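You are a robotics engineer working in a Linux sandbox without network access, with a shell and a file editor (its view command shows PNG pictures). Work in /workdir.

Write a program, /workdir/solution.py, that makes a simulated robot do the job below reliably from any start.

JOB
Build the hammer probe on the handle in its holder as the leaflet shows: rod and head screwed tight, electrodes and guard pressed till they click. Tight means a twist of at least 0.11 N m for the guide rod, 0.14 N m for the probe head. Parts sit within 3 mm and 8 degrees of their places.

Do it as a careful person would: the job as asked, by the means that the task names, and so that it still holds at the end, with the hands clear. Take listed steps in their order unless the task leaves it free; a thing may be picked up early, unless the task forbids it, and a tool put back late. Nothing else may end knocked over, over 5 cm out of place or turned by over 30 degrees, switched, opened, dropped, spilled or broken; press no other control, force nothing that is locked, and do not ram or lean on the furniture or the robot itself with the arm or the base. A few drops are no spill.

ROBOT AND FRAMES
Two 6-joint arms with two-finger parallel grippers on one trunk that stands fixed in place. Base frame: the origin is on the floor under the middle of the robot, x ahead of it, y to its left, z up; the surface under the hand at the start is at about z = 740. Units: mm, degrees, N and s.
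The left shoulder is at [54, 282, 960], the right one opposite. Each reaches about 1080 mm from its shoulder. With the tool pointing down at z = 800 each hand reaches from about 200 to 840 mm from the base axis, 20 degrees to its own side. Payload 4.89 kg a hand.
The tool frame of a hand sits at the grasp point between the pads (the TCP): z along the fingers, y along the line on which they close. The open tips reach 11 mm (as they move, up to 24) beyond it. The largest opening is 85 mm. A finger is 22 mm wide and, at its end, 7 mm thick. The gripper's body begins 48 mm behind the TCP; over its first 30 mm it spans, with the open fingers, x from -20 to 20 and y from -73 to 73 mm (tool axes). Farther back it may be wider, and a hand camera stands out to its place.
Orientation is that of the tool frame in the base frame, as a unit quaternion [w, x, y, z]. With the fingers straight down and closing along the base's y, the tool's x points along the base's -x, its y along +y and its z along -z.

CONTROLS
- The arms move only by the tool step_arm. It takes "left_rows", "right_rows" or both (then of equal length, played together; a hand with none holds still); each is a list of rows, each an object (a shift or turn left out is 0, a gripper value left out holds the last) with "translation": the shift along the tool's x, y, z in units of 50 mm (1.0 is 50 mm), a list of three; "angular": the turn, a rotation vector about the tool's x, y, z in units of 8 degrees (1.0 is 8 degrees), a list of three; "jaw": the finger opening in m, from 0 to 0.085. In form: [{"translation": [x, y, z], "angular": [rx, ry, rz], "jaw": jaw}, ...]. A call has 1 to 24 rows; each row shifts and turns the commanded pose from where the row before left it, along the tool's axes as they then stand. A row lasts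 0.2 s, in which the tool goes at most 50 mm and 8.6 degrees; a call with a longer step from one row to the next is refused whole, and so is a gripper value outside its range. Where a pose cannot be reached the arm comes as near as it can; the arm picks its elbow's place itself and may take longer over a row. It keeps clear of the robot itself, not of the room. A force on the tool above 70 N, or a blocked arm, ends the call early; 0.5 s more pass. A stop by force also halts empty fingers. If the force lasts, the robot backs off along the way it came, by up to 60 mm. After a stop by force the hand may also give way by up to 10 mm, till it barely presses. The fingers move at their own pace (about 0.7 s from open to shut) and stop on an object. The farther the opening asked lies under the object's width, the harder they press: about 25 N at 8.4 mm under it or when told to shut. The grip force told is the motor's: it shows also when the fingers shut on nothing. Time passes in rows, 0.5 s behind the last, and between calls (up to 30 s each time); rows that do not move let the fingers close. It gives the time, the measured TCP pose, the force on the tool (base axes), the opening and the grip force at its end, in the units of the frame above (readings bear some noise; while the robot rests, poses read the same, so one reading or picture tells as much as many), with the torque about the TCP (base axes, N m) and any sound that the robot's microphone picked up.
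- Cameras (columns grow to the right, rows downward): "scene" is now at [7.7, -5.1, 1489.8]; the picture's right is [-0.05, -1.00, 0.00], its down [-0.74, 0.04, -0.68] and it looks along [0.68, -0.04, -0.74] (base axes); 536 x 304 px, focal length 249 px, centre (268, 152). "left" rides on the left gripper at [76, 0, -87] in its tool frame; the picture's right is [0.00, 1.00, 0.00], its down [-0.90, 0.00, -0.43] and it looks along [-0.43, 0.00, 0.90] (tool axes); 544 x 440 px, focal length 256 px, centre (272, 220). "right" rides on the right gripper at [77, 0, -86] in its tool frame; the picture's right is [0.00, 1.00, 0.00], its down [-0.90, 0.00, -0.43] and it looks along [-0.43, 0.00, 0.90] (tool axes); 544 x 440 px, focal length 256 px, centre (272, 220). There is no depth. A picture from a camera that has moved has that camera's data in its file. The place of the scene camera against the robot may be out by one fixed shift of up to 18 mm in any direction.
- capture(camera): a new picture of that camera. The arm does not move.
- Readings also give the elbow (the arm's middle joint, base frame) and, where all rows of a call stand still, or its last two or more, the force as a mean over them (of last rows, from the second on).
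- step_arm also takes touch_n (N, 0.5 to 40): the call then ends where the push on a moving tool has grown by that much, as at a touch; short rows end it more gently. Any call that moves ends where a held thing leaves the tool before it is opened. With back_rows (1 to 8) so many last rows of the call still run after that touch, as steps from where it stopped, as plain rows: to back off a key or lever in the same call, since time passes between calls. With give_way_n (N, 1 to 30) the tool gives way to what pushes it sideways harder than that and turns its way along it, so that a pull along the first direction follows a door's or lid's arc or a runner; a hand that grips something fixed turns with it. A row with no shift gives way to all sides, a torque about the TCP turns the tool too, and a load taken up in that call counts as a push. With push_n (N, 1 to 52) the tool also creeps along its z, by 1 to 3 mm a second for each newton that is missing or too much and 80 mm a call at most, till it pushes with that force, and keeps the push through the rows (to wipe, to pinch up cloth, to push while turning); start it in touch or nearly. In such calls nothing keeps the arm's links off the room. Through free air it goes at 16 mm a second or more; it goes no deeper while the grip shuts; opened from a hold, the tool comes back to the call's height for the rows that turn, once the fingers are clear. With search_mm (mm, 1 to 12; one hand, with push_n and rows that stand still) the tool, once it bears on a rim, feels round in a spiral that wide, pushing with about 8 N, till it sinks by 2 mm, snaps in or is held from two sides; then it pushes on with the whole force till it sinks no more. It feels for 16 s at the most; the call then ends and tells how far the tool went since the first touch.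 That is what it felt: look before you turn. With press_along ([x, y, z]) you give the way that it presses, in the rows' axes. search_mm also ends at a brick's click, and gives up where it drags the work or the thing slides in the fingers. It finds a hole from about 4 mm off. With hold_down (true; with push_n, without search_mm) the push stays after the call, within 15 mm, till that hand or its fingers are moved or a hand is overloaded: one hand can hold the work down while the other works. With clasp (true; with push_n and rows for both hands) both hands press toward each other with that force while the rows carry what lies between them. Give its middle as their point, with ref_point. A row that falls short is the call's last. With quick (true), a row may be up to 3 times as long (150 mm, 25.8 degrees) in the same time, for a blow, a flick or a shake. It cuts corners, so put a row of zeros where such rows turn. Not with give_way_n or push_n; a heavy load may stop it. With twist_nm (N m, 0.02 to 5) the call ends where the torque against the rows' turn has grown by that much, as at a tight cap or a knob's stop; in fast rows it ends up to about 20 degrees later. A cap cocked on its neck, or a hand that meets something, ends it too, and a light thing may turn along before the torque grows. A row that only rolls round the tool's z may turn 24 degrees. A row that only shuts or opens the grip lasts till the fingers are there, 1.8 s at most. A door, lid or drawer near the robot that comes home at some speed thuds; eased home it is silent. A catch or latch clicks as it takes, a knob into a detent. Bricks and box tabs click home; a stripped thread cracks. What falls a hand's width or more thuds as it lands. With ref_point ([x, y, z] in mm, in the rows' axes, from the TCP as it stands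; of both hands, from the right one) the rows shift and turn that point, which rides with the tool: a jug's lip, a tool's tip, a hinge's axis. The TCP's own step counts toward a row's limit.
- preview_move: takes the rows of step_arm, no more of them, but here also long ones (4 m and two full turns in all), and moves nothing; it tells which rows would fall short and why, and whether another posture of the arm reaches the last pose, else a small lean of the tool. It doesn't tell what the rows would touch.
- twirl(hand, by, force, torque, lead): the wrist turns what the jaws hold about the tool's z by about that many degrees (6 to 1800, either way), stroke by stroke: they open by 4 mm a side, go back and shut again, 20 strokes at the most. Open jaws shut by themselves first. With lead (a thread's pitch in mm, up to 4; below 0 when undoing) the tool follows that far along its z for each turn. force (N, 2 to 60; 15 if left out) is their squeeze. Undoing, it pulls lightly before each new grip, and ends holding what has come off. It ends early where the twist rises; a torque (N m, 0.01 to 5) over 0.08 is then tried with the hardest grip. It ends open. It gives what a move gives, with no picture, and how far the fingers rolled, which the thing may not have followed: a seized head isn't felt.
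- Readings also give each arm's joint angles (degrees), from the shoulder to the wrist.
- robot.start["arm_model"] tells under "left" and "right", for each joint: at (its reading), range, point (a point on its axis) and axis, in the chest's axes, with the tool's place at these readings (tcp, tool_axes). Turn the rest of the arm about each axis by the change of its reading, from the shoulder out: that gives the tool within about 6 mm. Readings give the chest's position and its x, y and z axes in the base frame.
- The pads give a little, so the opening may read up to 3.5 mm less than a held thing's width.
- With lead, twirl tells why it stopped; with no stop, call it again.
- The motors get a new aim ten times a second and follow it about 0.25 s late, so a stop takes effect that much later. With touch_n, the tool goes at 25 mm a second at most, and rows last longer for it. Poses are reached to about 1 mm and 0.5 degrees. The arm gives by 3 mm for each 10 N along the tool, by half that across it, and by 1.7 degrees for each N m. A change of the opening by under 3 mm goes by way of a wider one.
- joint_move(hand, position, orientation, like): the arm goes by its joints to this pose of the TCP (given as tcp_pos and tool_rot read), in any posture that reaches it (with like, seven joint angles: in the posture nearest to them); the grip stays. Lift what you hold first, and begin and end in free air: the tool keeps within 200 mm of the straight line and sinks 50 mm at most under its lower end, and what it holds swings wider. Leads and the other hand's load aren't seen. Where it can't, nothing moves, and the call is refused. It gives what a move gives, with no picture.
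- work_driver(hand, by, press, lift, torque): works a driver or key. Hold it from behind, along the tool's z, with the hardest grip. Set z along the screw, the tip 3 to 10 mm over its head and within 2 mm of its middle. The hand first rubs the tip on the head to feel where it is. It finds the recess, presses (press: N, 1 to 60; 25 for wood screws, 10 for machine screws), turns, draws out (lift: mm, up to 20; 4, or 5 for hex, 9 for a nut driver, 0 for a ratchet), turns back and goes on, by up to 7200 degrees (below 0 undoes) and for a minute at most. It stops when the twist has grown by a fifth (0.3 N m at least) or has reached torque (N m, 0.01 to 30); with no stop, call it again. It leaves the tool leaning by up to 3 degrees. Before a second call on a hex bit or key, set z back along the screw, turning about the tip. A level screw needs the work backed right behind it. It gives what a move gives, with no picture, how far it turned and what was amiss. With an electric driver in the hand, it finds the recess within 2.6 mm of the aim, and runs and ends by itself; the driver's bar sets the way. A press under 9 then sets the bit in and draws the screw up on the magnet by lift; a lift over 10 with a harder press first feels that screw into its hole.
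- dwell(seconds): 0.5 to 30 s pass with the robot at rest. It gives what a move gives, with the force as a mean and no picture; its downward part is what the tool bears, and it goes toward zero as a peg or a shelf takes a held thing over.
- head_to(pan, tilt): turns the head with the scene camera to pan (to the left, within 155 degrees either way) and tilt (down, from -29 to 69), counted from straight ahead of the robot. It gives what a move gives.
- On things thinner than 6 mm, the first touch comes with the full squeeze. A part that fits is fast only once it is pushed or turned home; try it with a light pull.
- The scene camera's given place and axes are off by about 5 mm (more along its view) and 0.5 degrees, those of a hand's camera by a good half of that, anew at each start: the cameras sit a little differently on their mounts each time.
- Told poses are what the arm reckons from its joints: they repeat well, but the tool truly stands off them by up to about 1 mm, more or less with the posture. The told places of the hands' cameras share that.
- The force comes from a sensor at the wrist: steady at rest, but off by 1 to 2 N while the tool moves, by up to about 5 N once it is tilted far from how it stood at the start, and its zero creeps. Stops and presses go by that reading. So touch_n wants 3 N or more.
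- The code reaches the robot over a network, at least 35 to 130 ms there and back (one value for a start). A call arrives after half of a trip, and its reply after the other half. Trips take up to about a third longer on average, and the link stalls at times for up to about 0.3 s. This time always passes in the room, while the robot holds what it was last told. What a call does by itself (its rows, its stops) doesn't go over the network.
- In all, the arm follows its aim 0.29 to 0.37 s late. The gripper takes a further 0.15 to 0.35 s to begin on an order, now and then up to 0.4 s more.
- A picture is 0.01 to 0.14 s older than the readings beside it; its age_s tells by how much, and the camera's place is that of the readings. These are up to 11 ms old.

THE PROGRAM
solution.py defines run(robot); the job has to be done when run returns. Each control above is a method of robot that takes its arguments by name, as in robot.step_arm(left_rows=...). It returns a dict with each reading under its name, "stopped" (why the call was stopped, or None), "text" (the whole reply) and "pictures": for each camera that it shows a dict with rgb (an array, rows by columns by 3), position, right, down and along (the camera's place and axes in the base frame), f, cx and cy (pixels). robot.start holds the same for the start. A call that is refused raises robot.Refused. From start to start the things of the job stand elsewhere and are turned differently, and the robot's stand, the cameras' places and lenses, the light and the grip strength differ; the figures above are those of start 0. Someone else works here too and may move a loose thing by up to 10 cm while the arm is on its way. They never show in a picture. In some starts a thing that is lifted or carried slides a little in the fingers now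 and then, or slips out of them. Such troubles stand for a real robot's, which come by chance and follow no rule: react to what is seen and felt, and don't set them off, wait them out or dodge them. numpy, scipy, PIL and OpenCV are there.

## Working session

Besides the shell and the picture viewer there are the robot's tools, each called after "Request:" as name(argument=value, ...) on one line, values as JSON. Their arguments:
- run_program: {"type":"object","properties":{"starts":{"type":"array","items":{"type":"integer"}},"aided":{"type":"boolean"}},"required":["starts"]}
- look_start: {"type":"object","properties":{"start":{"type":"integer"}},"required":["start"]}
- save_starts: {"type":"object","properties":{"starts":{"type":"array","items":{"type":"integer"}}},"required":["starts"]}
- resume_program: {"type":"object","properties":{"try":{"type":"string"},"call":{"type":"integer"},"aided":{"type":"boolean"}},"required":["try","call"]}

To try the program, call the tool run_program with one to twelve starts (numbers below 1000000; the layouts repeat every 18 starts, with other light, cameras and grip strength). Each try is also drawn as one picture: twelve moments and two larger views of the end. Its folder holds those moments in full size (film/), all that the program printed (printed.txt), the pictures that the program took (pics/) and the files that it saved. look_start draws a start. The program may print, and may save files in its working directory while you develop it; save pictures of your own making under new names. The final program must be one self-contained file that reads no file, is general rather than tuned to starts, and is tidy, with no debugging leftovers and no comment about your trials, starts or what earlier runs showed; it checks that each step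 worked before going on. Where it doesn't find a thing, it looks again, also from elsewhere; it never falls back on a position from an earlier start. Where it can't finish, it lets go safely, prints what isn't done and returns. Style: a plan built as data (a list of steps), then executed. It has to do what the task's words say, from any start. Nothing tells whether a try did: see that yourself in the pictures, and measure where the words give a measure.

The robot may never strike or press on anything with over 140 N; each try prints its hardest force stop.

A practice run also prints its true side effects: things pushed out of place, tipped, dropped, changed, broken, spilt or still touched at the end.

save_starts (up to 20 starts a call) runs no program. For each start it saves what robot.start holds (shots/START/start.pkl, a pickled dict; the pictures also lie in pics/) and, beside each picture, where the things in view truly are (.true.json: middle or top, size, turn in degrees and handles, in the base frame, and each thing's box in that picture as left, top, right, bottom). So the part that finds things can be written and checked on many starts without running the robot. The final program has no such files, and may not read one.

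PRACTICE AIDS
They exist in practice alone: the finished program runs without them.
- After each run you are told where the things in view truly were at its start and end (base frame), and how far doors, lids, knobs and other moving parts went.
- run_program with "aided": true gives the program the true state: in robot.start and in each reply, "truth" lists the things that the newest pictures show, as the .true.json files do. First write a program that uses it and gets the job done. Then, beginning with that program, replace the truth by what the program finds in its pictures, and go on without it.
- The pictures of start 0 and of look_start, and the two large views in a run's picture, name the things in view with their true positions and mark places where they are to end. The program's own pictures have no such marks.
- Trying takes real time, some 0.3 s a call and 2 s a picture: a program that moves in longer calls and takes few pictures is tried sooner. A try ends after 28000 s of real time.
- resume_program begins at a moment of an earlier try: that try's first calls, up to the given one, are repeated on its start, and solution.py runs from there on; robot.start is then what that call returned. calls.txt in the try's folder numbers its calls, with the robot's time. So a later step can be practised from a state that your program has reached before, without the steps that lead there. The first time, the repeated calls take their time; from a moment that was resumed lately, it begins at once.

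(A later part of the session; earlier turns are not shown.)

```bash
cd /workdir && cat src/30_arm.py src/40_cell.py
```

```text
# ---------------------------------------------------------------------------------------- the arms

UPPER_ARM, FOREARM, WRIST_SIDE, WRIST_LINK, TOOL_LENGTH = 425, 392, 134, 100, 242
CAMERA = np.array([76.5, 0, -86.5])
OPEN = 85
TRAVEL_MARGIN = 12


def tip(gap):
    """How far the finger tips reach beyond the TCP at this opening."""
    return 11 + 0.922 * (np.sqrt(57.15 ** 2 - (gap / 2 - 4.9) ** 2) - 43)


def gripper_balls(gap):
    """Balls (x, y, z, radius) in the tool frame that stand for the gripper and its camera."""
    y, z = gap / 2, tip(gap)
    finger = [(x, y + dy, z, 0) for x in (-11, 0, 11) for dy in (0, 7)]
    finger += [(x, y + 3.5, z - dz, 3.5) for x in (-7.5, -2.5, 2.5, 7.5) for dz in (3.5, 9)]
    finger += [(x, y + 6.5, z - dz, 6.5) for x in (-5, 5) for dz in (15, 23, 31)]
    finger += [(x, y + dy, z - dz, 11) for x in (-7, 7) for dy, dz in ((12, 44), (24, 48))]
    finger += [(x, *place, 12) for x in (-8, 8) for place in ((y / 2 + 40, z / 2 - 60), (y / 4 + 46, -72), (30, -62))]
    body = [(0, y, z, 21) for y in (-21, 0, 21) for z in (-69, -86)]
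    body += [(0, 0, z, 39) for z in (-118, -145, -175, -205)]
    body += [(-40, 0, -92, 17), (-40, 0, -108, 17), (52, 0, -108, 16), (81, 10, -98, 23), (81, -10, -98, 23)]
    return np.concatenate([finger, np.array(finger) * (1, -1, 1, 1), body])


class Arm:
    """One arm. Its postures are rows of: heading, upper arm's tilt, elbow's bend, and the tool's
    pitch, side lean and roll against the arm's plane."""

    def __init__(self, cell, name):
        self.cell, self.name = cell, name
        self.side = 1 if name == 'left' else -1
        start = cell.readings
        self.shoulder = start['chest position'] + start['arm_model'][name]['point'][0] @ np.array(start['chest axes'])
        self.mount = np.eye(4)  # the camera's true place against its told one
        self.grasp = None       # how the hand is shut on something
        self.load = None        # the carried body, with its pose in the tool frame
        self.idle = np.zeros(3)  # the force that is read while the hand touches nothing
        self.home = shift(self.shoulder + (420, -40 * self.side, 70)) @ DOWN

    def reading(self, key):
        return np.array(self.cell.readings[f'{self.name}_{key}'], float)

    @property
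    def pose(self):
        pose = shift(self.reading('tcp_pos'))
        pose[:3, :3] = Rotation.from_quat(np.roll(self.reading('tool_rot'), -1)).as_matrix()
        return pose

    @property
    def gap(self):
        return float(self.reading('finger_gap'))

    @property
    def posture(self):
        return self.solve(self.pose)[0][0]

    @property
    def held(self):
        return Body(self.load.shape, self.pose @ self.load.pose)

    def tare(self):
        self.idle = self.reading('ft_force')

    def sight_load(self, views):
        """Correct where the load sits between the pads, where it can slide and swivel."""
        frame = self.pose @ shift(self.load.at(self.grasp.height))
        seen, score = refine(self.held, views, (2, 0.5, 3, 0.5, 4, 0.5), (7, 5, 3, 2, 2), frame)
        if score > 0.1:
            self.load = Body(seen.shape, inv(self.pose) @ seen.pose)

    # Kinematics

    def solve(self, poses):
        """The postures for the poses, and whether each keeps well inside the arm's limits."""
        poses = np.reshape(poses, (-1, 4, 4))
        wrist = poses[:, :3, 3] - TOOL_LENGTH * poses[:, :3, 2] - self.shoulder
        far = np.maximum(norm(wrist[:, :2], axis=1), WRIST_SIDE + 1)
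        heading = np.arctan2(wrist[:, 1], wrist[:, 0]) + self.side * np.arcsin(WRIST_SIDE / far)
        tool = Rotation.from_rotvec(np.outer(-heading, Z)).as_matrix() @ poses[:, :3, :3] @ DOWN[:3, :3]
        pitch = np.arctan2(tool[:, 0, 2], tool[:, 2, 2])
        lean = np.arcsin(np.clip(-tool[:, 1, 2], -1, 1))
        roll = np.arctan2(tool[:, 1, 0], tool[:, 1, 1])
        out = np.sqrt(far ** 2 - WRIST_SIDE ** 2) - WRIST_LINK * np.cos(pitch)
        up = wrist[:, 2] + WRIST_LINK * np.sin(pitch)
        bend = np.arccos(np.clip((out ** 2 + up ** 2 - UPPER_ARM ** 2 - FOREARM ** 2) / (2 * UPPER_ARM * FOREARM), -1, 1))
        tilt = np.arctan2(out, up) - np.arctan2(FOREARM * np.sin(bend), UPPER_ARM + FOREARM * np.cos(bend))
        postures = np.degrees(np.stack([heading, tilt, bend, pitch, lean, roll], axis=1))
        _, tilt, bend, pitch, lean, roll = postures.T
        return postures, ((bend > 22) & (bend < 150) & (np.abs(tilt) < 88) & (np.abs(tilt + bend - pitch - 100) < 155)
                          & (np.abs(lean) < 68) & (np.abs(roll) < 169))

    def links(self, postures):
        """The tool poses for the postures, and the balls (x, y, z, radius) that stand for the arm."""
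        heading, tilt, bend, pitch, lean, roll = np.radians(postures).T[:, :, None]
        ahead, inward = np.cos(heading) * X + np.sin(heading) * Y, self.side * (np.sin(heading) * X - np.cos(heading) * Y)
        elbow = self.shoulder + UPPER_ARM * (np.sin(tilt) * ahead + np.cos(tilt) * Z)
        end = elbow + FOREARM * (np.sin(tilt + bend) * ahead + np.cos(tilt + bend) * Z)
        knuckle, link = end + WRIST_SIDE * inward, np.cos(pitch) * ahead - np.sin(pitch) * Z
        wrist = knuckle + WRIST_LINK * link
        poses = np.tile(np.eye(4), (len(postures), 1, 1))
        poses[:, :3, :3] = (Rotation.from_rotvec(heading * Z) * Rotation.from_euler('YXZ', np.hstack([pitch, lean, roll]))
                            ).as_matrix() @ DOWN[:3, :3]
        poses[:, :3, 3] = wrist + TOOL_LENGTH * poses[:, :3, 2]
        chains = ((self.shoulder + 138 * inward, elbow + 138 * inward, 66, 6), (elbow, end, 52, 9),
                  (end - 20 * inward, knuckle + 20 * inward, 47, 5), (knuckle - 20 * link, wrist + 20 * link, 47, 4),
                  (wrist - 25 * poses[:, :3, 2], wrist, 47, 2))
        balls = [np.insert(a + s * (b - a), 3, radius, axis=1)
                 for a, b, radius, count in chains for s in np.linspace(0, 1, count)]
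        return poses, np.stack(balls, axis=1)

    def balls(self, postures, gap, load=None):
        """All balls of the arm, its gripper and a load, for each posture."""
        poses, arm = self.links(postures)
        hand = np.concatenate([gripper_balls(gap), load.balls()]) if load else gripper_balls(gap)
        placed = np.tile(hand, (len(poses), 1, 1))
        placed[..., :3] = hand[:, :3] @ poses[:, :3, :3].transpose(0, 2, 1) + poses[:, None, :3, 3]
        return np.concatenate([placed, arm], axis=1)

    def present_balls(self):
        return self.balls(self.posture[None], self.gap, self.load)[0]

    def parked_balls(self):
        return self.balls(self.solve(self.home)[0], OPEN)[0]

    def clearance(self, postures, gap, solids, others=None, load=None):
        """The least distance over the postures to the solids and to the other arm's balls."""
        balls = self.balls(postures, gap, load).reshape(-1, 4)
        least = (solids.distance(balls[:, :3]) - balls[:, 3]).min()
        if others is not None:
            least = min(least, (cdist(balls[:, :3], others[:, :3]) - balls[:, 3:] - others[:, 3]).min())
        return least

    def fits(self, poses, gap, solids, margin, others=None, load=None):
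        """Whether the arm can go through the poses and keep the margin."""
        postures, reached = self.solve(poses)
        return (reached.all() and np.abs(np.diff(postures, axis=0)).max(initial=0) < 90
                and self.clearance(postures, gap, solids, others, load) >= margin)

    def effort(self, postures, start=None):
        """About how many rows it takes to get to the postures."""
        change = postures - (self.posture if start is None else start)
        return norm(change * (0.3, 0.25, 0.2, 0.13, 0.13, 0.12), axis=-1)

    # Motion

    def play(self, rows, **options):
        """Play the rows. Tells whether a touch or a twist that the options ask for ended them."""
        for first in range(0, len(rows), 24):
            stopped = self.cell.call('step_arm', **{f'{self.name}_rows': rows[first:first + 24]}, **options)
            if self.load and (self.gap < self.grasp.width - 3.2 or 'left the tool' in stopped):
                name, self.load = self.load.shape.name, None
                raise Failed(f'the {name} slipped out of the {self.name} hand')
            if 'asked' in stopped:
                return True
            if stopped:
                raise Failed(f'the {self.name} arm was stopped: {stopped}')
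        return False

    def follow(self, poses, rest=0, **options):
        steps = inv(poses[:-1]) @ poses[1:]
        rows = [{'translation': (step[:3, 3] / 50).tolist(), 'angular': (rotvec / 8).tolist()}
                for step, rotvec in zip(steps, rotvec_of(steps))]
        return self.play(rows + [{}] * rest, **options)

    def line(self, goal, step=15, **options):
        """Go straight to the goal, by so many mm a row."""
        start = self.pose
        length = max(norm(goal[:3, 3] - start[:3, 3]) / step, norm(rotvec_of(inv(start) @ goal)) / 6)
        return self.follow(blend(start, goal, int(length) + 1), **options)

    def set_gap(self, gap):
        if abs(gap - self.gap) > 2:
            self.play([{'jaw': float(np.clip(gap, 0, OPEN)) / 1000}])

    def travel(self, goal):
        """Go to the goal round everything that is known to be in the way."""
        for _ in range(2):
            for start, end in itertools.pairwise(self.route(self.solve(goal)[0][0])):
                share = np.linspace(0, 1, 40)[:, None]
                poses = self.links(start + share * (end - start))[0]
                steps = inv(poses[:-1]) @ poses[1:]
                rows = np.maximum(norm(steps[:, :3, 3], axis=1) / (30 if self.load else 42), norm(rotvec_of(steps), axis=1) / 8)
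                rows = np.append(0, np.cumsum(rows + 1e-6))
                marks = np.linspace(0, rows[-1], int(rows[-1]) + 2)
                marks = np.insert(marks, -1, 0.3 * marks[-2] + 0.7 * marks[-1])
                self.follow(self.links(start + np.interp(marks, rows, share[:, 0])[:, None] * (end - start))[0], rest=1)
            miss = inv(self.pose) @ goal
            if norm(miss[:3, 3]) < 4 and norm(rotvec_of(miss)) < 2:
                return
        raise Failed(f'the {self.name} arm did not get where it was sent')

    def route(self, end):
        """The shortest free way to the posture, over two postures in between at the most."""
        start, solids, others = self.posture, self.cell.solids(), self.cell.other(self).present_balls()
        room = [self.clearance(posture[None], self.gap, solids, others, self.load) for posture in (start, end)]
        stops, limits = [start, end], [min(TRAVEL_MARGIN, r - 1.5) for r in room]
        known = {}

        def free(i, j):
            if (i, j) not in known:
                count = 3 + int(2.5 * self.effort(stops[j], stops[i]))
                way = np.linspace(stops[i], stops[j], count)
                limit = min(limits[k] if k < 2 else TRAVEL_MARGIN for k in (i, j))
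                known[i, j] = all(self.clearance(way[k::3], self.gap, solids, others, self.load) >= limit for k in (1, 2, 0))
            return known[i, j]

        if free(0, 1):
            return stops
        random = self.cell.random
        drawn_back = [pose @ shift(-back * Z) for pose in self.links(np.array(stops))[0] for back in (40, 100)]
        for spread in (1, 2, 3, 0.5):
            poses = self.links(start + random.choice((0, 0.5, 1), (24, 1)) * (end - start))[0]
            poses[:, :3, 3] += spread * random.uniform((-70, -50, 0), (20, 50, 110), (24, 3))
            postures, reached = self.solve([*poses, *drawn_back * (spread == 1)])
            stops += [p for p in postures[reached] if self.clearance(p[None], self.gap, solids, others, self.load) > TRAVEL_MARGIN]
            between = range(2, len(stops))
            ways = [(0, *via, 1) for count in (1, 2) for via in itertools.permutations(between, count)]
            table = np.array([self.effort(np.array(stops), stop) for stop in stops]) + 4
            for way in sorted(ways, key=lambda w: table[w[:-1], w[1:]].sum()):
                if free(0, way[1]) and free(way[-2], 1) and all(free(*pair) for pair in itertools.pairwise(way)):
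                    return [stops[k] for k in way]
        raise Failed(f'there is no free way for the {self.name} arm')

    def park(self):
        if norm(self.home[:3, 3] - self.pose[:3, 3]) > 20:
            self.travel(self.home)


# ------------------------------------------------------------------------------------ the work place

SIGHT = unit(np.array([-0.2, 0, 1]))  # the way from a hand's camera that the fingers leave free
GRAZE = 1  # how much nearer the finger tips may come to the floor than to anything else
STANCES = np.array([pointing(yaw, lean) for yaw in range(0, 360, 20) for lean in (-25, -10, 0, 15, 30, 45, 60, 72)])


class Cell:
    """The robot, and what is known of the things before it."""

    def __init__(self, robot):
        self.robot, self.readings = robot, dict(robot.start)
        self.arms = [Arm(self, 'left'), Arm(self, 'right')]
        self.random = np.random.default_rng(0)
        self.fast = False   # whether the present step's part has been felt or heard to be fast
        self.setbacks = 0   # in the present step
        self.board = shift((700, 0, TABLE_TOP + BOARD_THICKNESS))  # a guess, until the holder is found
        self.calibrated = False
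        self.holder = None
        self.probe = None   # the handle with all that is built on it
        self.pending = None  # what may sit on the probe, but has not been found to be in its place
        self.loose = None   # the parts that lie about

    def call(self, control, **arguments):
        """Use a control and keep its readings. Tells why it was stopped, if it was."""
        reply = getattr(self.robot, control)(**arguments)
        self.readings.update(reply)
        for sound in re.findall('snap|pop', reply['text'].partition('heard:')[2].partition('\n')[0]):
            self.fast = sound == 'snap'
        return reply['stopped'] or ''

    def settle(self, board):
        self.board, self.holder, self.probe = board, Body(HOLDER, board), Body(HANDLE, board)

    def other(self, arm):
        return self.arms[arm is self.arms[0]]

    def nearest(self, point):
        return min(self.arms, key=lambda arm: norm(arm.shoulder - point))

    def floor(self, points):
        """The height of the board or the table under the points."""
        beside = (np.abs(apply(inv(self.board), points) - BOARD[0]) > BOARD[1])[..., :2].any(axis=-1)
        return self.board[2, 3] - BOARD_THICKNESS * beside

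    def rests(self, body):
        return -6 < body.lowest - self.floor(body.middle) < 25

    def carrier(self):
        return next((arm for arm in self.arms if arm.load), None)

    def things(self, without=(), grow=3):
        """The solids of all that is on the board. The things that stand free are grown by a margin."""
        items = boxes(self.board, [*FITTINGS, *[BLANKET] * (self.loose is None)]) + self.holder.solids()
        for body in (self.probe, self.pending, *(self.loose or ())):
            if body and body not in without:
                items += body.solids(grow)
        return items

    def keep_out(self):
        """Other people's things lie beyond the board's ends and the loose parts, and the leaflet stands behind them."""
        _, y, _ = apply(inv(self.board), np.array([body.middle for body in (self.probe, *(self.loose or ()))])).T
        ends = [shift(side * max(BOARD[1][1] + 8, (side * y).max() + 75) * Y) @ turn((90 - 90 * side) * Z) for side in (1, -1)]
        return boxes(self.board, BEHIND) + [item for end in ends for item in boxes(self.board @ end, BEYOND)]

    def solids(self, without=(), grow=3):
        """All that is in the way."""
        if self.probe is None:
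            return Solids(boxes(self.board, UNKNOWN))
        return Solids(boxes(self.board @ shift(-GRAZE * Z), (TABLE, BOARD)) + self.keep_out() + self.things(without, grow))

    def look(self, arm):
        self.call('capture', camera=arm.name)
        balls = np.concatenate([each.balls(each.posture[None], each.gap)[0] for each in self.arms])
        return View(self.readings['pictures'][arm.name], arm).behind(balls)

    def viewpoint(self, arm, target, distance, slant, unlike=(), apart=30, without=(), others=None):
        """The nearest free pose from which the arm's camera sees the target at that distance and range
        of slants from the upright, so many degrees apart from cameras at the places in unlike."""
        eyes = target - distance * STANCES[:, :3, :3] @ SIGHT
        poses = STANCES.copy()
        poses[:, :3, 3] = eyes - STANCES[:, :3, :3] @ CAMERA
        postures, good = arm.solve(poses)
        slants = angle(eyes - target, Z)
        good &= (slants >= slant[0]) & (slants <= slant[1])
        for eye in unlike:
            good &= angle(eyes - target, eye - target) > apart
        solids, screens = self.solids(), self.solids(without)
        others = self.other(arm).present_balls() if others is None else others
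        for k in np.argsort(arm.effort(postures)):
            if good[k] and arm.clearance(postures[k][None], arm.gap, solids, others, arm.load) > TRAVEL_MARGIN + 4:
                ray = np.linspace(target, eyes[k], 24)[6:]
                if distance > 300 or min(screens.distance(ray).min(), (cdist(ray, others[:, :3]) - others[:, 3]).min()) > 9:
                    return poses[k]
        return None

    def observe(self, arm, target, shots, without=()):
        """Views of the target from different sides, one for each (distance, slants) that can be had."""
        views = []
        self.other(arm).park()
        for distance, slant in shots:
            for farther, apart in ((1, 30), (1.25, 25), (1.7, 15)):
                pose = self.viewpoint(arm, target, farther * distance, slant, [view.eye for view in views], apart, without)
                if pose is not None:
                    arm.travel(pose)
                    views.append(self.look(arm))
                    break
        if not views:
            raise Failed(f'the {arm.name} camera cannot be brought to look there')
        return views
```

```bash
cd /workdir && cat src/50_find.py src/20_vision.py
```

```text
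# ---------------------------------------------------------------------------------- finding things

GRID = 3
SEEN = 0.19  # the least merit of a fit that is believed
SEARCH_ORDER = (GUARD, HEAD, BUFFER, WEIGHT, ROD, ELECTRODE)  # what may be mistaken for another part comes after it
CALIBRATION_SHOTS = ((170, (0, 15)), (190, (35, 60)), (260, (20, 45)), (180, (35, 60)), (170, (20, 45)), (240, (30, 60)))
CLOSE_SHOTS = ((180, (0, 50)), (180, (0, 50)))


def overview(cell, stray):
    """Views of the whole board from above, from places that stray by so much from the usual ones."""
    views = []
    for arm in cell.arms:
        for ahead in (-120, 90):
            target = apply(cell.board, np.array([ahead, 150 * arm.side, 0]) + cell.random.uniform(-stray, stray, 3) * (X + Y))
            views += cell.observe(arm, target, [(380, (0, 30))])
    return views


def chart(cell, views, colour, height):
    """A grid of points at this height over the floor, and how much the views show the colour at each."""
    x, y = np.meshgrid(np.arange(-270, 220, GRID), np.arange(-420, 420, GRID))
    points = apply(cell.board, np.stack([x, y, 0 * x], axis=-1))
    points[..., 2] = cell.floor(points) + height
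    share, seen = np.sum([view.likeness(points, colour) for view in views], axis=0)
    return points, share / (seen + 0.3)


def peaks(grid, width, least=0.03):
    """The indices of the grid's peaks, highest first."""
    found = np.nonzero((grid == ndimage.maximum_filter(grid, width)) & (grid > least))
    return tuple(index[np.argsort(-grid[found])] for index in found)


def seeds(cell, views, shape, height):
    """The likely places of the shape, best first, from how the views look at this height over the floor."""
    points, level = chart(cell, views, shape.colour, height)
    size = 0.6 * shape.radius / GRID
    return points[peaks(ndimage.gaussian_filter(level, size) - ndimage.gaussian_filter(level, 3 * size), int(3 * size) + 3)]


def streaks(cell, views):
    """Where long glints lie on the floor, the rod's poses along each, either way round."""
    points, level = chart(cell, views, ROD.colour, ROD.lying[1])
    offsets, headings, answers = GRID * np.mgrid[-33:34, -33:34].T, np.arange(0, 180, 4), []
    for heading in headings:
        along, across = np.abs(offsets @ turn(heading * Z)[:2, :2]).transpose(2, 0, 1)
        beside, beyond = (across > 5) & (across < 15), (along > 70) & (along < 100)
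        core, flanks, ends = (along < 67) & (across < 5), (along < 67) & beside, beyond & (across < 5)
        answers.append(cv2.filter2D(level, -1, core / core.sum() - 0.4 * flanks / flanks.sum() - 0.6 * ends / ends.sum()))
    found = peaks(np.max(answers, axis=0), 25, 0.7 * np.max(answers))
    return [[resting(cell, ROD, point, heading + flip, *ROD.lying) for flip in (0, 180)]
            for point, heading in zip(points[found][:4], rotvec_of(cell.board)[2] + headings[np.argmax(answers, axis=0)[found]])]


def resting(cell, shape, point, heading, tilt, height, spin=SPINS[0]):
    """The shape with its middle that high over the floor at the point, and its top tilted towards the heading."""
    middle = point * (X + Y) + (cell.floor(point) + height) * Z
    return Body(shape, shift(middle) @ turn(heading * Z) @ turn(tilt * Y) @ spin @ shift(-shape.height / 2 * Z))


def restings(cell, shape, point, fallen, likely=0):
    """The ways in which the shape may rest at the point: upright, or if it may have fallen, any way."""
    ways = [(0, 0, shape.height / 2)] if shape.stands else []
    if fallen:
        ways += [(heading, 30, shape.height / 2 + 2) for heading in range(0, 360, 90) if ways]
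        ways += [(0, 180, shape.height / 2)] * (shape.stands and not shape.reversible)
        ways += [(likely + heading, *shape.lying) for heading in range(0, 180 if shape.reversible else 360, 20)]
    return [resting(cell, shape, point, *way, spin) for way in ways for spin in shape.spins]


def suspects(cell, views, shape, fallen, taken):
    """For each place where the shape seems to be and that is not taken, guesses at its pose there."""
    if shape is ROD:
        return streaks(cell, views) if fallen else [[Body(ROD, cell.board @ IN_CRADLES)]]
    places = seeds(cell, views, shape, shape.radius if fallen else shape.height if shape is WEIGHT else np.mean(shape.bulk[1:3]))
    return [restings(cell, shape, place, fallen) for place in places[taken.distance(places) > 5][:10]]


def merit_of(body, views, score):
    """How far a fit with that score can be believed, by the body's colour and by its edges all round.
    The weight mirrors what is about it, and the slender parts show faintly from some sides."""
    tint = 1 if body.shape is WEIGHT else min(0.4 + coloured(body, views), 1)
    all_round = 0.8 * score if body.shape is ROD else weakest(body, views) * (2.8 if body.shape is ELECTRODE else 1)
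    return tint * np.sqrt(score * all_round)


def best_fit(guesses, views, span, plausible):
    """The best of the guesses that is plausible after fitting, and its merit."""
    best, merit = None, 0
    for guess, _ in sorted((sweep(guess, views, span) for guess in guesses), key=lambda pair: -pair[1])[:3]:
        body, score = refine(guess, views, reaches=(5, 4, 3, 2, 2))
        score = merit_of(body, views, score) * plausible(body)
        if score > merit:
            best, merit = body, score
    return best, merit


def find_station(cell, views):
    """Find the handle in its holder and the board under it, and calibrate both cameras on them."""
    station = joined((HOLDER, 0, 0), (HANDLE, 0, 0))
    guesses = [Body(station, shift((x, y, cell.board[2, 3]))) for x, y, _ in seeds(cell, views, HOLDER, 15)[:5]]
    feet = []
    for arm in reversed(cell.arms):
        own = [view for view in views if view.arm is arm]
        rough, score = max((sweep(guess, own, 22) for guess in guesses), key=lambda pair: pair[1], default=(None, 0))
        if score > 0.15:
            cell.settle(board_under(rough.at(0), own))
            close = cell.observe(arm, cell.probe.at(55), CALIBRATION_SHOTS, without=[cell.probe])
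            found, score = calibrate(arm, close, rough)
        if score < 0.3:
            raise Failed(f'the {arm.name} camera does not show the handle')
        feet.append(found.at(0))
    cell.settle(board_under(np.mean(feet, axis=0), views))
    cell.calibrated = True


def board_under(foot, views):
    """The board's frame, turned about the handle's foot so that its rim lies on that in the views."""
    corners = BOARD[0] + BOARD[1] * np.array([(1, 1, 1), (-1, 1, 1), (-1, -1, 1), (1, -1, 1), (1, 1, 1)])
    rim = np.concatenate([np.linspace(a, b, 30) for a, b in itertools.pairwise(corners)])
    tangents = np.repeat(unit(np.diff(corners, axis=0)), 30, axis=0)

    def turned(heading):
        (more,), score = fit(views, lambda eye: (rim, tangents),
                             lambda x, view: inv(view.pose) @ shift(foot) @ turn((heading + x[0]) * Z), (3,), (9, 5, 3))
        return score, heading + more

    return shift(foot) @ turn(max(map(turned, range(-40, 41, 4)))[1] * Z)


def find_parts(cell, views, shapes):
    """Find these loose parts anew. Tells which of them are still missing."""
    built = [body for body in (cell.probe, cell.pending) if body]
    views = [view.behind(np.vstack([body.balls() for body in built])) for view in views]
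    cell.loose, missing = [], []
    for shape in sorted(set(shapes), key=SEARCH_ORDER.index):
        wanted, fits = shapes.count(shape), []
        for fallen in (False, True):
            taken = Solids([item for body in (cell.holder, *built, *cell.loose) for item in body.solids()])
            fits += [best_fit(guesses, views, 12 + min(shape.height / 6, 10), cell.rests)
                     for guesses in suspects(cell, views, shape, fallen, taken)]
            found = []
            for body, merit in sorted(fits, key=lambda pair: -pair[1]):
                if (merit > SEEN and len(found) < wanted and taken.distance(body.middle[None])[0] > 3
                        and all(norm(body.middle - other.middle) > 1.5 * shape.radius for other in found)):
                    found.append(body)
            if len(found) == wanted:
                break
        cell.loose += found
        missing += [shape] * (wanted - len(found))
    return missing


def survey(cell, shapes):
    """Find the loose parts, from other places if some do not show."""
    for stray in (25, 70, 110):
        cell.loose = None
        views = overview(cell, stray)
        if not cell.calibrated:
            find_station(cell, views)
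        if not find_parts(cell, views, shapes):
            return


def inspect(cell, part):
    """Take a close look at a loose part, which may lie any way, and correct its pose."""
    views = cell.observe(cell.nearest(part.middle), part.middle, CLOSE_SHOTS, without=[part])
    views = [view.behind(cell.probe.balls()) for view in views]
    heading = np.degrees(np.arctan2(part.axis[1], part.axis[0]))
    found, merit = best_fit([part, *restings(cell, part.shape, part.middle, True, heading)], views, 8, cell.rests)
    if merit < SEEN:
        raise Failed(f'the {part.shape.name} is not where it was')
    flipped = part.shape.reversible and found.axis[2] < 0
    part.pose = found.pose @ about(part.shape.height / 2 * Z, 180 * X * flipped)
    return views


def confirm(part, views):
    """Check that the newest view still shows the part in its place, and correct its pose by all views."""
    shown, _ = project(views[-1], partial(outline, part.shape), inv(views[-1].pose) @ part.pose)
    seen, score = refine(part, views[-1:], (3, 3, 3, 3, 3, 3), (7, 4, 3, 2))
    if len(shown) > 25 and (score < 0.17 or norm(seen.middle - part.middle) > 5):
        raise Failed(f'the {part.shape.name} has moved')
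    part.pose = refine(part, views, (2, 2, 2, 3, 3, 3), (3, 2, 2))[0].pose


# ------------------------------------------------------------------------------------------ vision

RAY_STEPS = np.geomspace(0.8, 260, 44)
COMPASS = np.transpose([turn(heading * Z)[:2, 0] for heading in range(0, 360, 45)])
# Ranges of log(red / green), log(green / blue) and log(green / the picture's usual green).
COLOURS = {'red': ((0.62, 9), (-9, 0.4), (-9, 9)),
           'orange': ((0.42, 1.2), (0.35, 9), (-9, 9)),
           'yellow': ((0, 0.45), (0.58, 9), (-9, 9)),
           'brown': ((0.19, 0.5), (0.05, 0.6), (-1.3, -0.2)),
           'black': ((-9, 0.4), (-9, 0.5), (-9, -0.65))}


@cache
def circles(shape):
    """Points and tangents on all circles of the shape."""
    found = {(x, z, r) for x, low, high, *radii in shape.tubes for z in (low, high) for r in radii if r}
    points, tangents = [], []
    for x, z, r in sorted(found.union(shape.rings)):
        turns = np.linspace(0, 2 * np.pi, int(np.clip(2.5 * r, 10, 56)), endpoint=False)[:, None]
        points.append(x * X + z * Z + r * (np.cos(turns) * X + np.sin(turns) * Y))
        tangents.append(np.cos(turns) * Y - np.sin(turns) * X)
    return np.concatenate(points), np.concatenate(tangents)


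def outline(shape, eye):
    """Points and tangents on the shape's edges and flanks that can be seen from the eye."""
    points, tangents = ([part] for part in circles(shape))
    for x, low, high, radius, _ in shape.tubes:
        heading = np.arctan2(eye[1], eye[0] - x)
        spread = np.arccos(radius / max(np.hypot(eye[1], eye[0] - x), radius))
        seen_length = (high - low) * np.sin(np.radians(angle(eye - low * Z, Z)))
        heights = np.linspace(low, high, 2 + int(seen_length / 2.2))[1:-1, None]
        for side in (heading - spread, heading + spread):
            points.append(x * X + heights * Z + radius * (np.cos(side) * X + np.sin(side) * Y))
            tangents.append(np.ones_like(heights) * Z)
    points, tangents = np.concatenate(points), np.concatenate(tangents)
    steps = RAY_STEPS[RAY_STEPS < shape.height + 2 * shape.radius]
    px, py, pz = (points[:, None] + steps[:, None] * unit(eye - points)[:, None]).astype(np.float32).transpose(2, 0, 1)
    hidden = np.zeros(px.shape, bool)
    for x, low, high, radius, bore in shape.tubes:
        out = (px - x) ** 2 + py ** 2
        hidden |= (pz > low + 0.05) & (pz < high - 0.05) & (out < (radius - 0.15) ** 2) & (out > 1.03 * bore ** 2)
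    seen = ~hidden.any(axis=1)
    return points[seen], tangents[seen]


class View:
    """A picture from a hand's camera."""

    def __init__(self, picture, arm):
        self.arm = arm
        self.told = shift(picture['position'])
        self.told[:3, :3] = np.transpose([picture['right'], picture['down'], picture['along']])
        self.focal, self.centre = picture['f'], np.array([picture['cx'], picture['cy']]) - 0.5
        rgb = cv2.GaussianBlur(picture['rgb'].astype(np.float32), (0, 0), 0.6)
        rgb *= 140 / np.median(rgb[:len(rgb) // 2, :, 1])
        self.image = cv2.transform(rgb, np.float32([[0.35, 0.45, 0.2], [1, -1, 0], [0.4, 0.4, -0.8]]))
        self.tones = cv2.transform(np.log((rgb + 6) / 146), np.float32([[1, -1, 0], [0, 1, -1], [0, 1, 0]]))
        slopes = cv2.Sobel(self.image, -1, 1, 0) + 1j * cv2.Sobel(self.image, -1, 0, 1)
        grain = (slopes ** 2).sum(axis=2) / ((np.abs(slopes) ** 2).sum(axis=2) + 2000)
        self.grain = cv2.GaussianBlur(np.dstack([grain.real, grain.imag]), (0, 0), 0.7)  # edges' doubled headings
        self.screens = np.zeros((0, 5))  # the way to each ball that hides things, its width and range

    def behind(self, balls):
        """The same view, without what these balls hide."""
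        places = apply(inv(self.pose), balls[:, :3])
        ranges = norm(places, axis=1)
        widths = np.arcsin(np.minimum((balls[:, 3] + 1) / ranges, 1))
        shown = (ranges > balls[:, 3] + 10) & (np.radians(angle(places, Z)) - widths < 1)
        view = copy.copy(self)
        view.screens = np.vstack([self.screens, np.column_stack([unit(places), np.cos(widths), ranges])[shown]])
        return view

    @property
    def pose(self):
        return self.told @ self.arm.mount

    @property
    def eye(self):
        return self.pose[:3, 3]

    def pixels(self, points):
        """Where points of the camera's frame lie in the picture."""
        return self.centre + self.focal * points[..., :2] / np.maximum(points[..., 2:], 1)

    def sees(self, points):
        """Which points of the camera's frame are in the picture and not behind the robot."""
        hidden = ((unit(points) @ self.screens[:, :3].T > self.screens[:, 3])
                  & (norm(points, axis=-1, keepdims=True) > self.screens[:, 4]))
        return (np.abs(self.pixels(points) - self.centre) < self.centre - 3).all(axis=-1) & ~hidden.any(axis=-1)

    def sample(self, image, pixels, method=cv2.INTER_LINEAR):
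        return cv2.remap(image, pixels.astype(np.float32), None, method, borderMode=cv2.BORDER_REPLICATE)

    def likeness(self, points, colour):
        """For a grid of points, how much each looks like the colour (0 to 1), and whether it is seen.
        Steel has no colour of its own; it is told by its glints."""
        points = apply(inv(self.pose), points)
        if colour == 'steel':
            detail = norm(self.image - cv2.GaussianBlur(self.image, (0, 0), 3), axis=2)
            share = self.sample(cv2.blur(np.minimum(detail / 30, 1), (3, 3)), self.pixels(points))
        else:
            tones = self.sample(self.tones, self.pixels(points))
            low, high = np.transpose(COLOURS[colour])
            share = np.clip(0.5 + np.minimum(tones - low, high - tones) / 0.1, 0, 1).prod(axis=-1)
        seen = self.sees(points)
        return share * seen, seen

    def edges(self, pixels, normals, reach):
        """How far along its normal the likeliest edge lies from each pixel, and how clear it is (0 to 1)."""
        steps = np.arange(-reach - 1, reach + 1.1, 0.5)
        centres = pixels[:, None] + steps[:, None] * normals[:, None]
        sideways = normals[:, None, ::-1] * (1, -1)
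        before, middle, after = (self.sample(self.image, centres + s * sideways, cv2.INTER_CUBIC) for s in (-1, 0, 1))
        profile = (before + middle + after) / 3
        across = norm(profile[:, 2:] - profile[:, :-2], axis=2)
        along = norm(after - before, axis=2)[:, 2:-2] / 2
        left, peak, right = across[:, :-2], across[:, 1:-1], across[:, 2:]
        strength = np.where((peak >= left) & (peak > right), np.maximum(peak - 1.5 * along - 1, 0), 0)
        clear = strength / (strength + 5)
        pick = np.arange(len(pixels)), np.argmax(np.sqrt(clear * np.sqrt(peak)) * np.exp(-(steps[2:-2] / reach) ** 2), axis=1)
        fine = 0.25 * (left[pick] - right[pick]) / np.minimum(left[pick] - 2 * peak[pick] + right[pick], -1e-3)
        return steps[2:-2][pick[1]] + np.clip(fine, -0.25, 0.25), clear[pick]


def project(view, model, pose):
    """The points on a model's edges that the view sees, with the model at a pose in the camera's frame,
    and the edges' normals in the picture."""
    points, tangents = model(inv(pose)[:3, 3])
    seen = view.sees(apply(pose, points))
    points, tangents = points[seen], tangents[seen]
    ways = view.pixels(apply(pose, points + 0.1 * tangents)) - view.pixels(apply(pose, points))
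    return points, unit(ways)[:, ::-1] * (1, -1)


def sweep(body, views, span):
    """The body moved level, by up to the span, to where the views' edges run most like its own, and how well they do."""
    steps = np.linspace(-span, span, 17)
    moves = np.array([(x, y, 0) for x in steps for y in steps])
    total, count = np.zeros(len(moves)), 10
    for view in views:
        pose = inv(view.pose) @ body.pose
        points, normals = (array[::2] for array in project(view, partial(outline, body.shape), pose))
        if len(points):
            grain = view.sample(view.grain, view.pixels(apply(pose, points) + (moves @ view.pose[:3, :3])[:, None]))
            doubled = (normals @ (1, 1j)) ** 2
            total += grain[..., 0] @ doubled.real + grain[..., 1] @ doubled.imag
            count += len(points)
    return Body(body.shape, shift(moves[total.argmax()]) @ body.pose), total.max() / count


def fit(views, model, place, spread, reaches):
    """Find the numbers x, near zero by their spread, for which a model's edges lie on those of the views.

    place(x, view) is the model's pose in the camera's frame. Gives x and the share of edges that were met.
    """
    spread = np.asarray(spread, float)
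    x = np.zeros(len(spread))
    for reach in reaches:
        slopes, offsets, weights = [], [], []
        for view in views:
            pose = place(x, view)
            points, normals = project(view, model, pose)
            pixels = view.pixels(apply(pose, points))
            offset, clear = view.edges(pixels, normals, reach) if len(points) else np.zeros((2, 0))
            moved = [view.pixels(apply(place(x + nudge, view), points)) for nudge in 0.05 * np.eye(len(x))]
            slopes.append(np.sum((moved - pixels) * normals, axis=2).T / 0.05)
            offsets.append(offset)
            weights.append(clear)
        slope, offset, clear = map(np.concatenate, (slopes, offsets, weights))
        step = np.zeros(len(x))
        for scale in reach * np.array([1, 0.6, 0.4, 0.3, 0.3]):
            weighted = slope.T * clear / (1 + ((offset - slope @ step) / scale) ** 2) ** 2 / 2
            step = np.linalg.solve(weighted @ slope + np.diag(spread ** -2), weighted @ offset - x / spread ** 2)
        x += step
    return x, np.sum(clear * np.exp(-((offset - slope @ step) / 0.9) ** 2)) / (len(clear) + 10)


def motion(x):
    return shift(x[:3]) @ turn(x[3:6])


def refine(body, views, spread=(8, 8, 8, 15, 15, 15), reaches=(6, 4, 3, 2, 2), frame=None):
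    """The body at the pose that the views show, and how well it fits. The spread is along and about
    the axes of the frame, or else of the body's middle."""
    frame = body.pose @ shift(Z * body.shape.height / 2) if frame is None else frame
    frames, rest = {view: inv(view.pose) @ frame for view in views}, inv(frame) @ body.pose
    x, score = fit(views, partial(outline, body.shape), lambda x, view: frames[view] @ motion(x) @ rest, spread, reaches)
    return Body(body.shape, frame @ motion(x) @ rest), score


def weakest(body, views):
    """The share of the body's edges that the views show on its two least clear sides, out of eight."""
    total, count = 0, 1
    for view in views:
        pose = inv(view.pose) @ body.pose
        points, normals = project(view, partial(outline, body.shape), pose)
        if len(points):
            pixels = view.pixels(apply(pose, points))
            offset, clear = view.edges(pixels, normals, 2)
            outward = np.sum((pixels - view.pixels(apply(inv(view.pose), body.middle))) * normals, axis=1)
            sides = (normals * np.sign(outward)[:, None]) @ COMPASS > 0.7
            shares = (clear * np.exp(-(offset / 0.9) ** 2)) @ sides / (sides.sum(axis=0) + 3)
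            total, count = total + len(points) * np.sort(shares)[:2].mean(), count + len(points)
    return total / count


def coloured(body, views):
    """The share of the body's bulk that shows its colour."""
    _, low, high, radius, _ = body.shape.bulk
    ring = np.array([turn(heading * Z)[:3, 0] for heading in range(0, 360, 30)]) * 0.7 * radius
    points = apply(body.pose, ring + np.linspace(low, high, 7)[1:-1, None, None] * Z)
    share, seen = np.sum([view.likeness(points, body.shape.colour) for view in views], axis=(0, 2, 3))
    return share / max(seen, 1)


def calibrate(arm, views, body):
    """Find where the arm's camera truly sits, from views of an upright body from several sides."""
    def place(x, view):
        return inv(view.pose @ motion(x)) @ shift(x[6:]) @ body.pose

    x, score = fit(views, partial(outline, body.shape), place, (3, 3, 3, 0.4, 0.4, 0.4, 4, 4, 4), (9, 7, 5, 3, 2, 2, 2))
    arm.mount = arm.mount @ motion(x)
    return Body(body.shape, shift(x[6:]) @ body.pose), score
```

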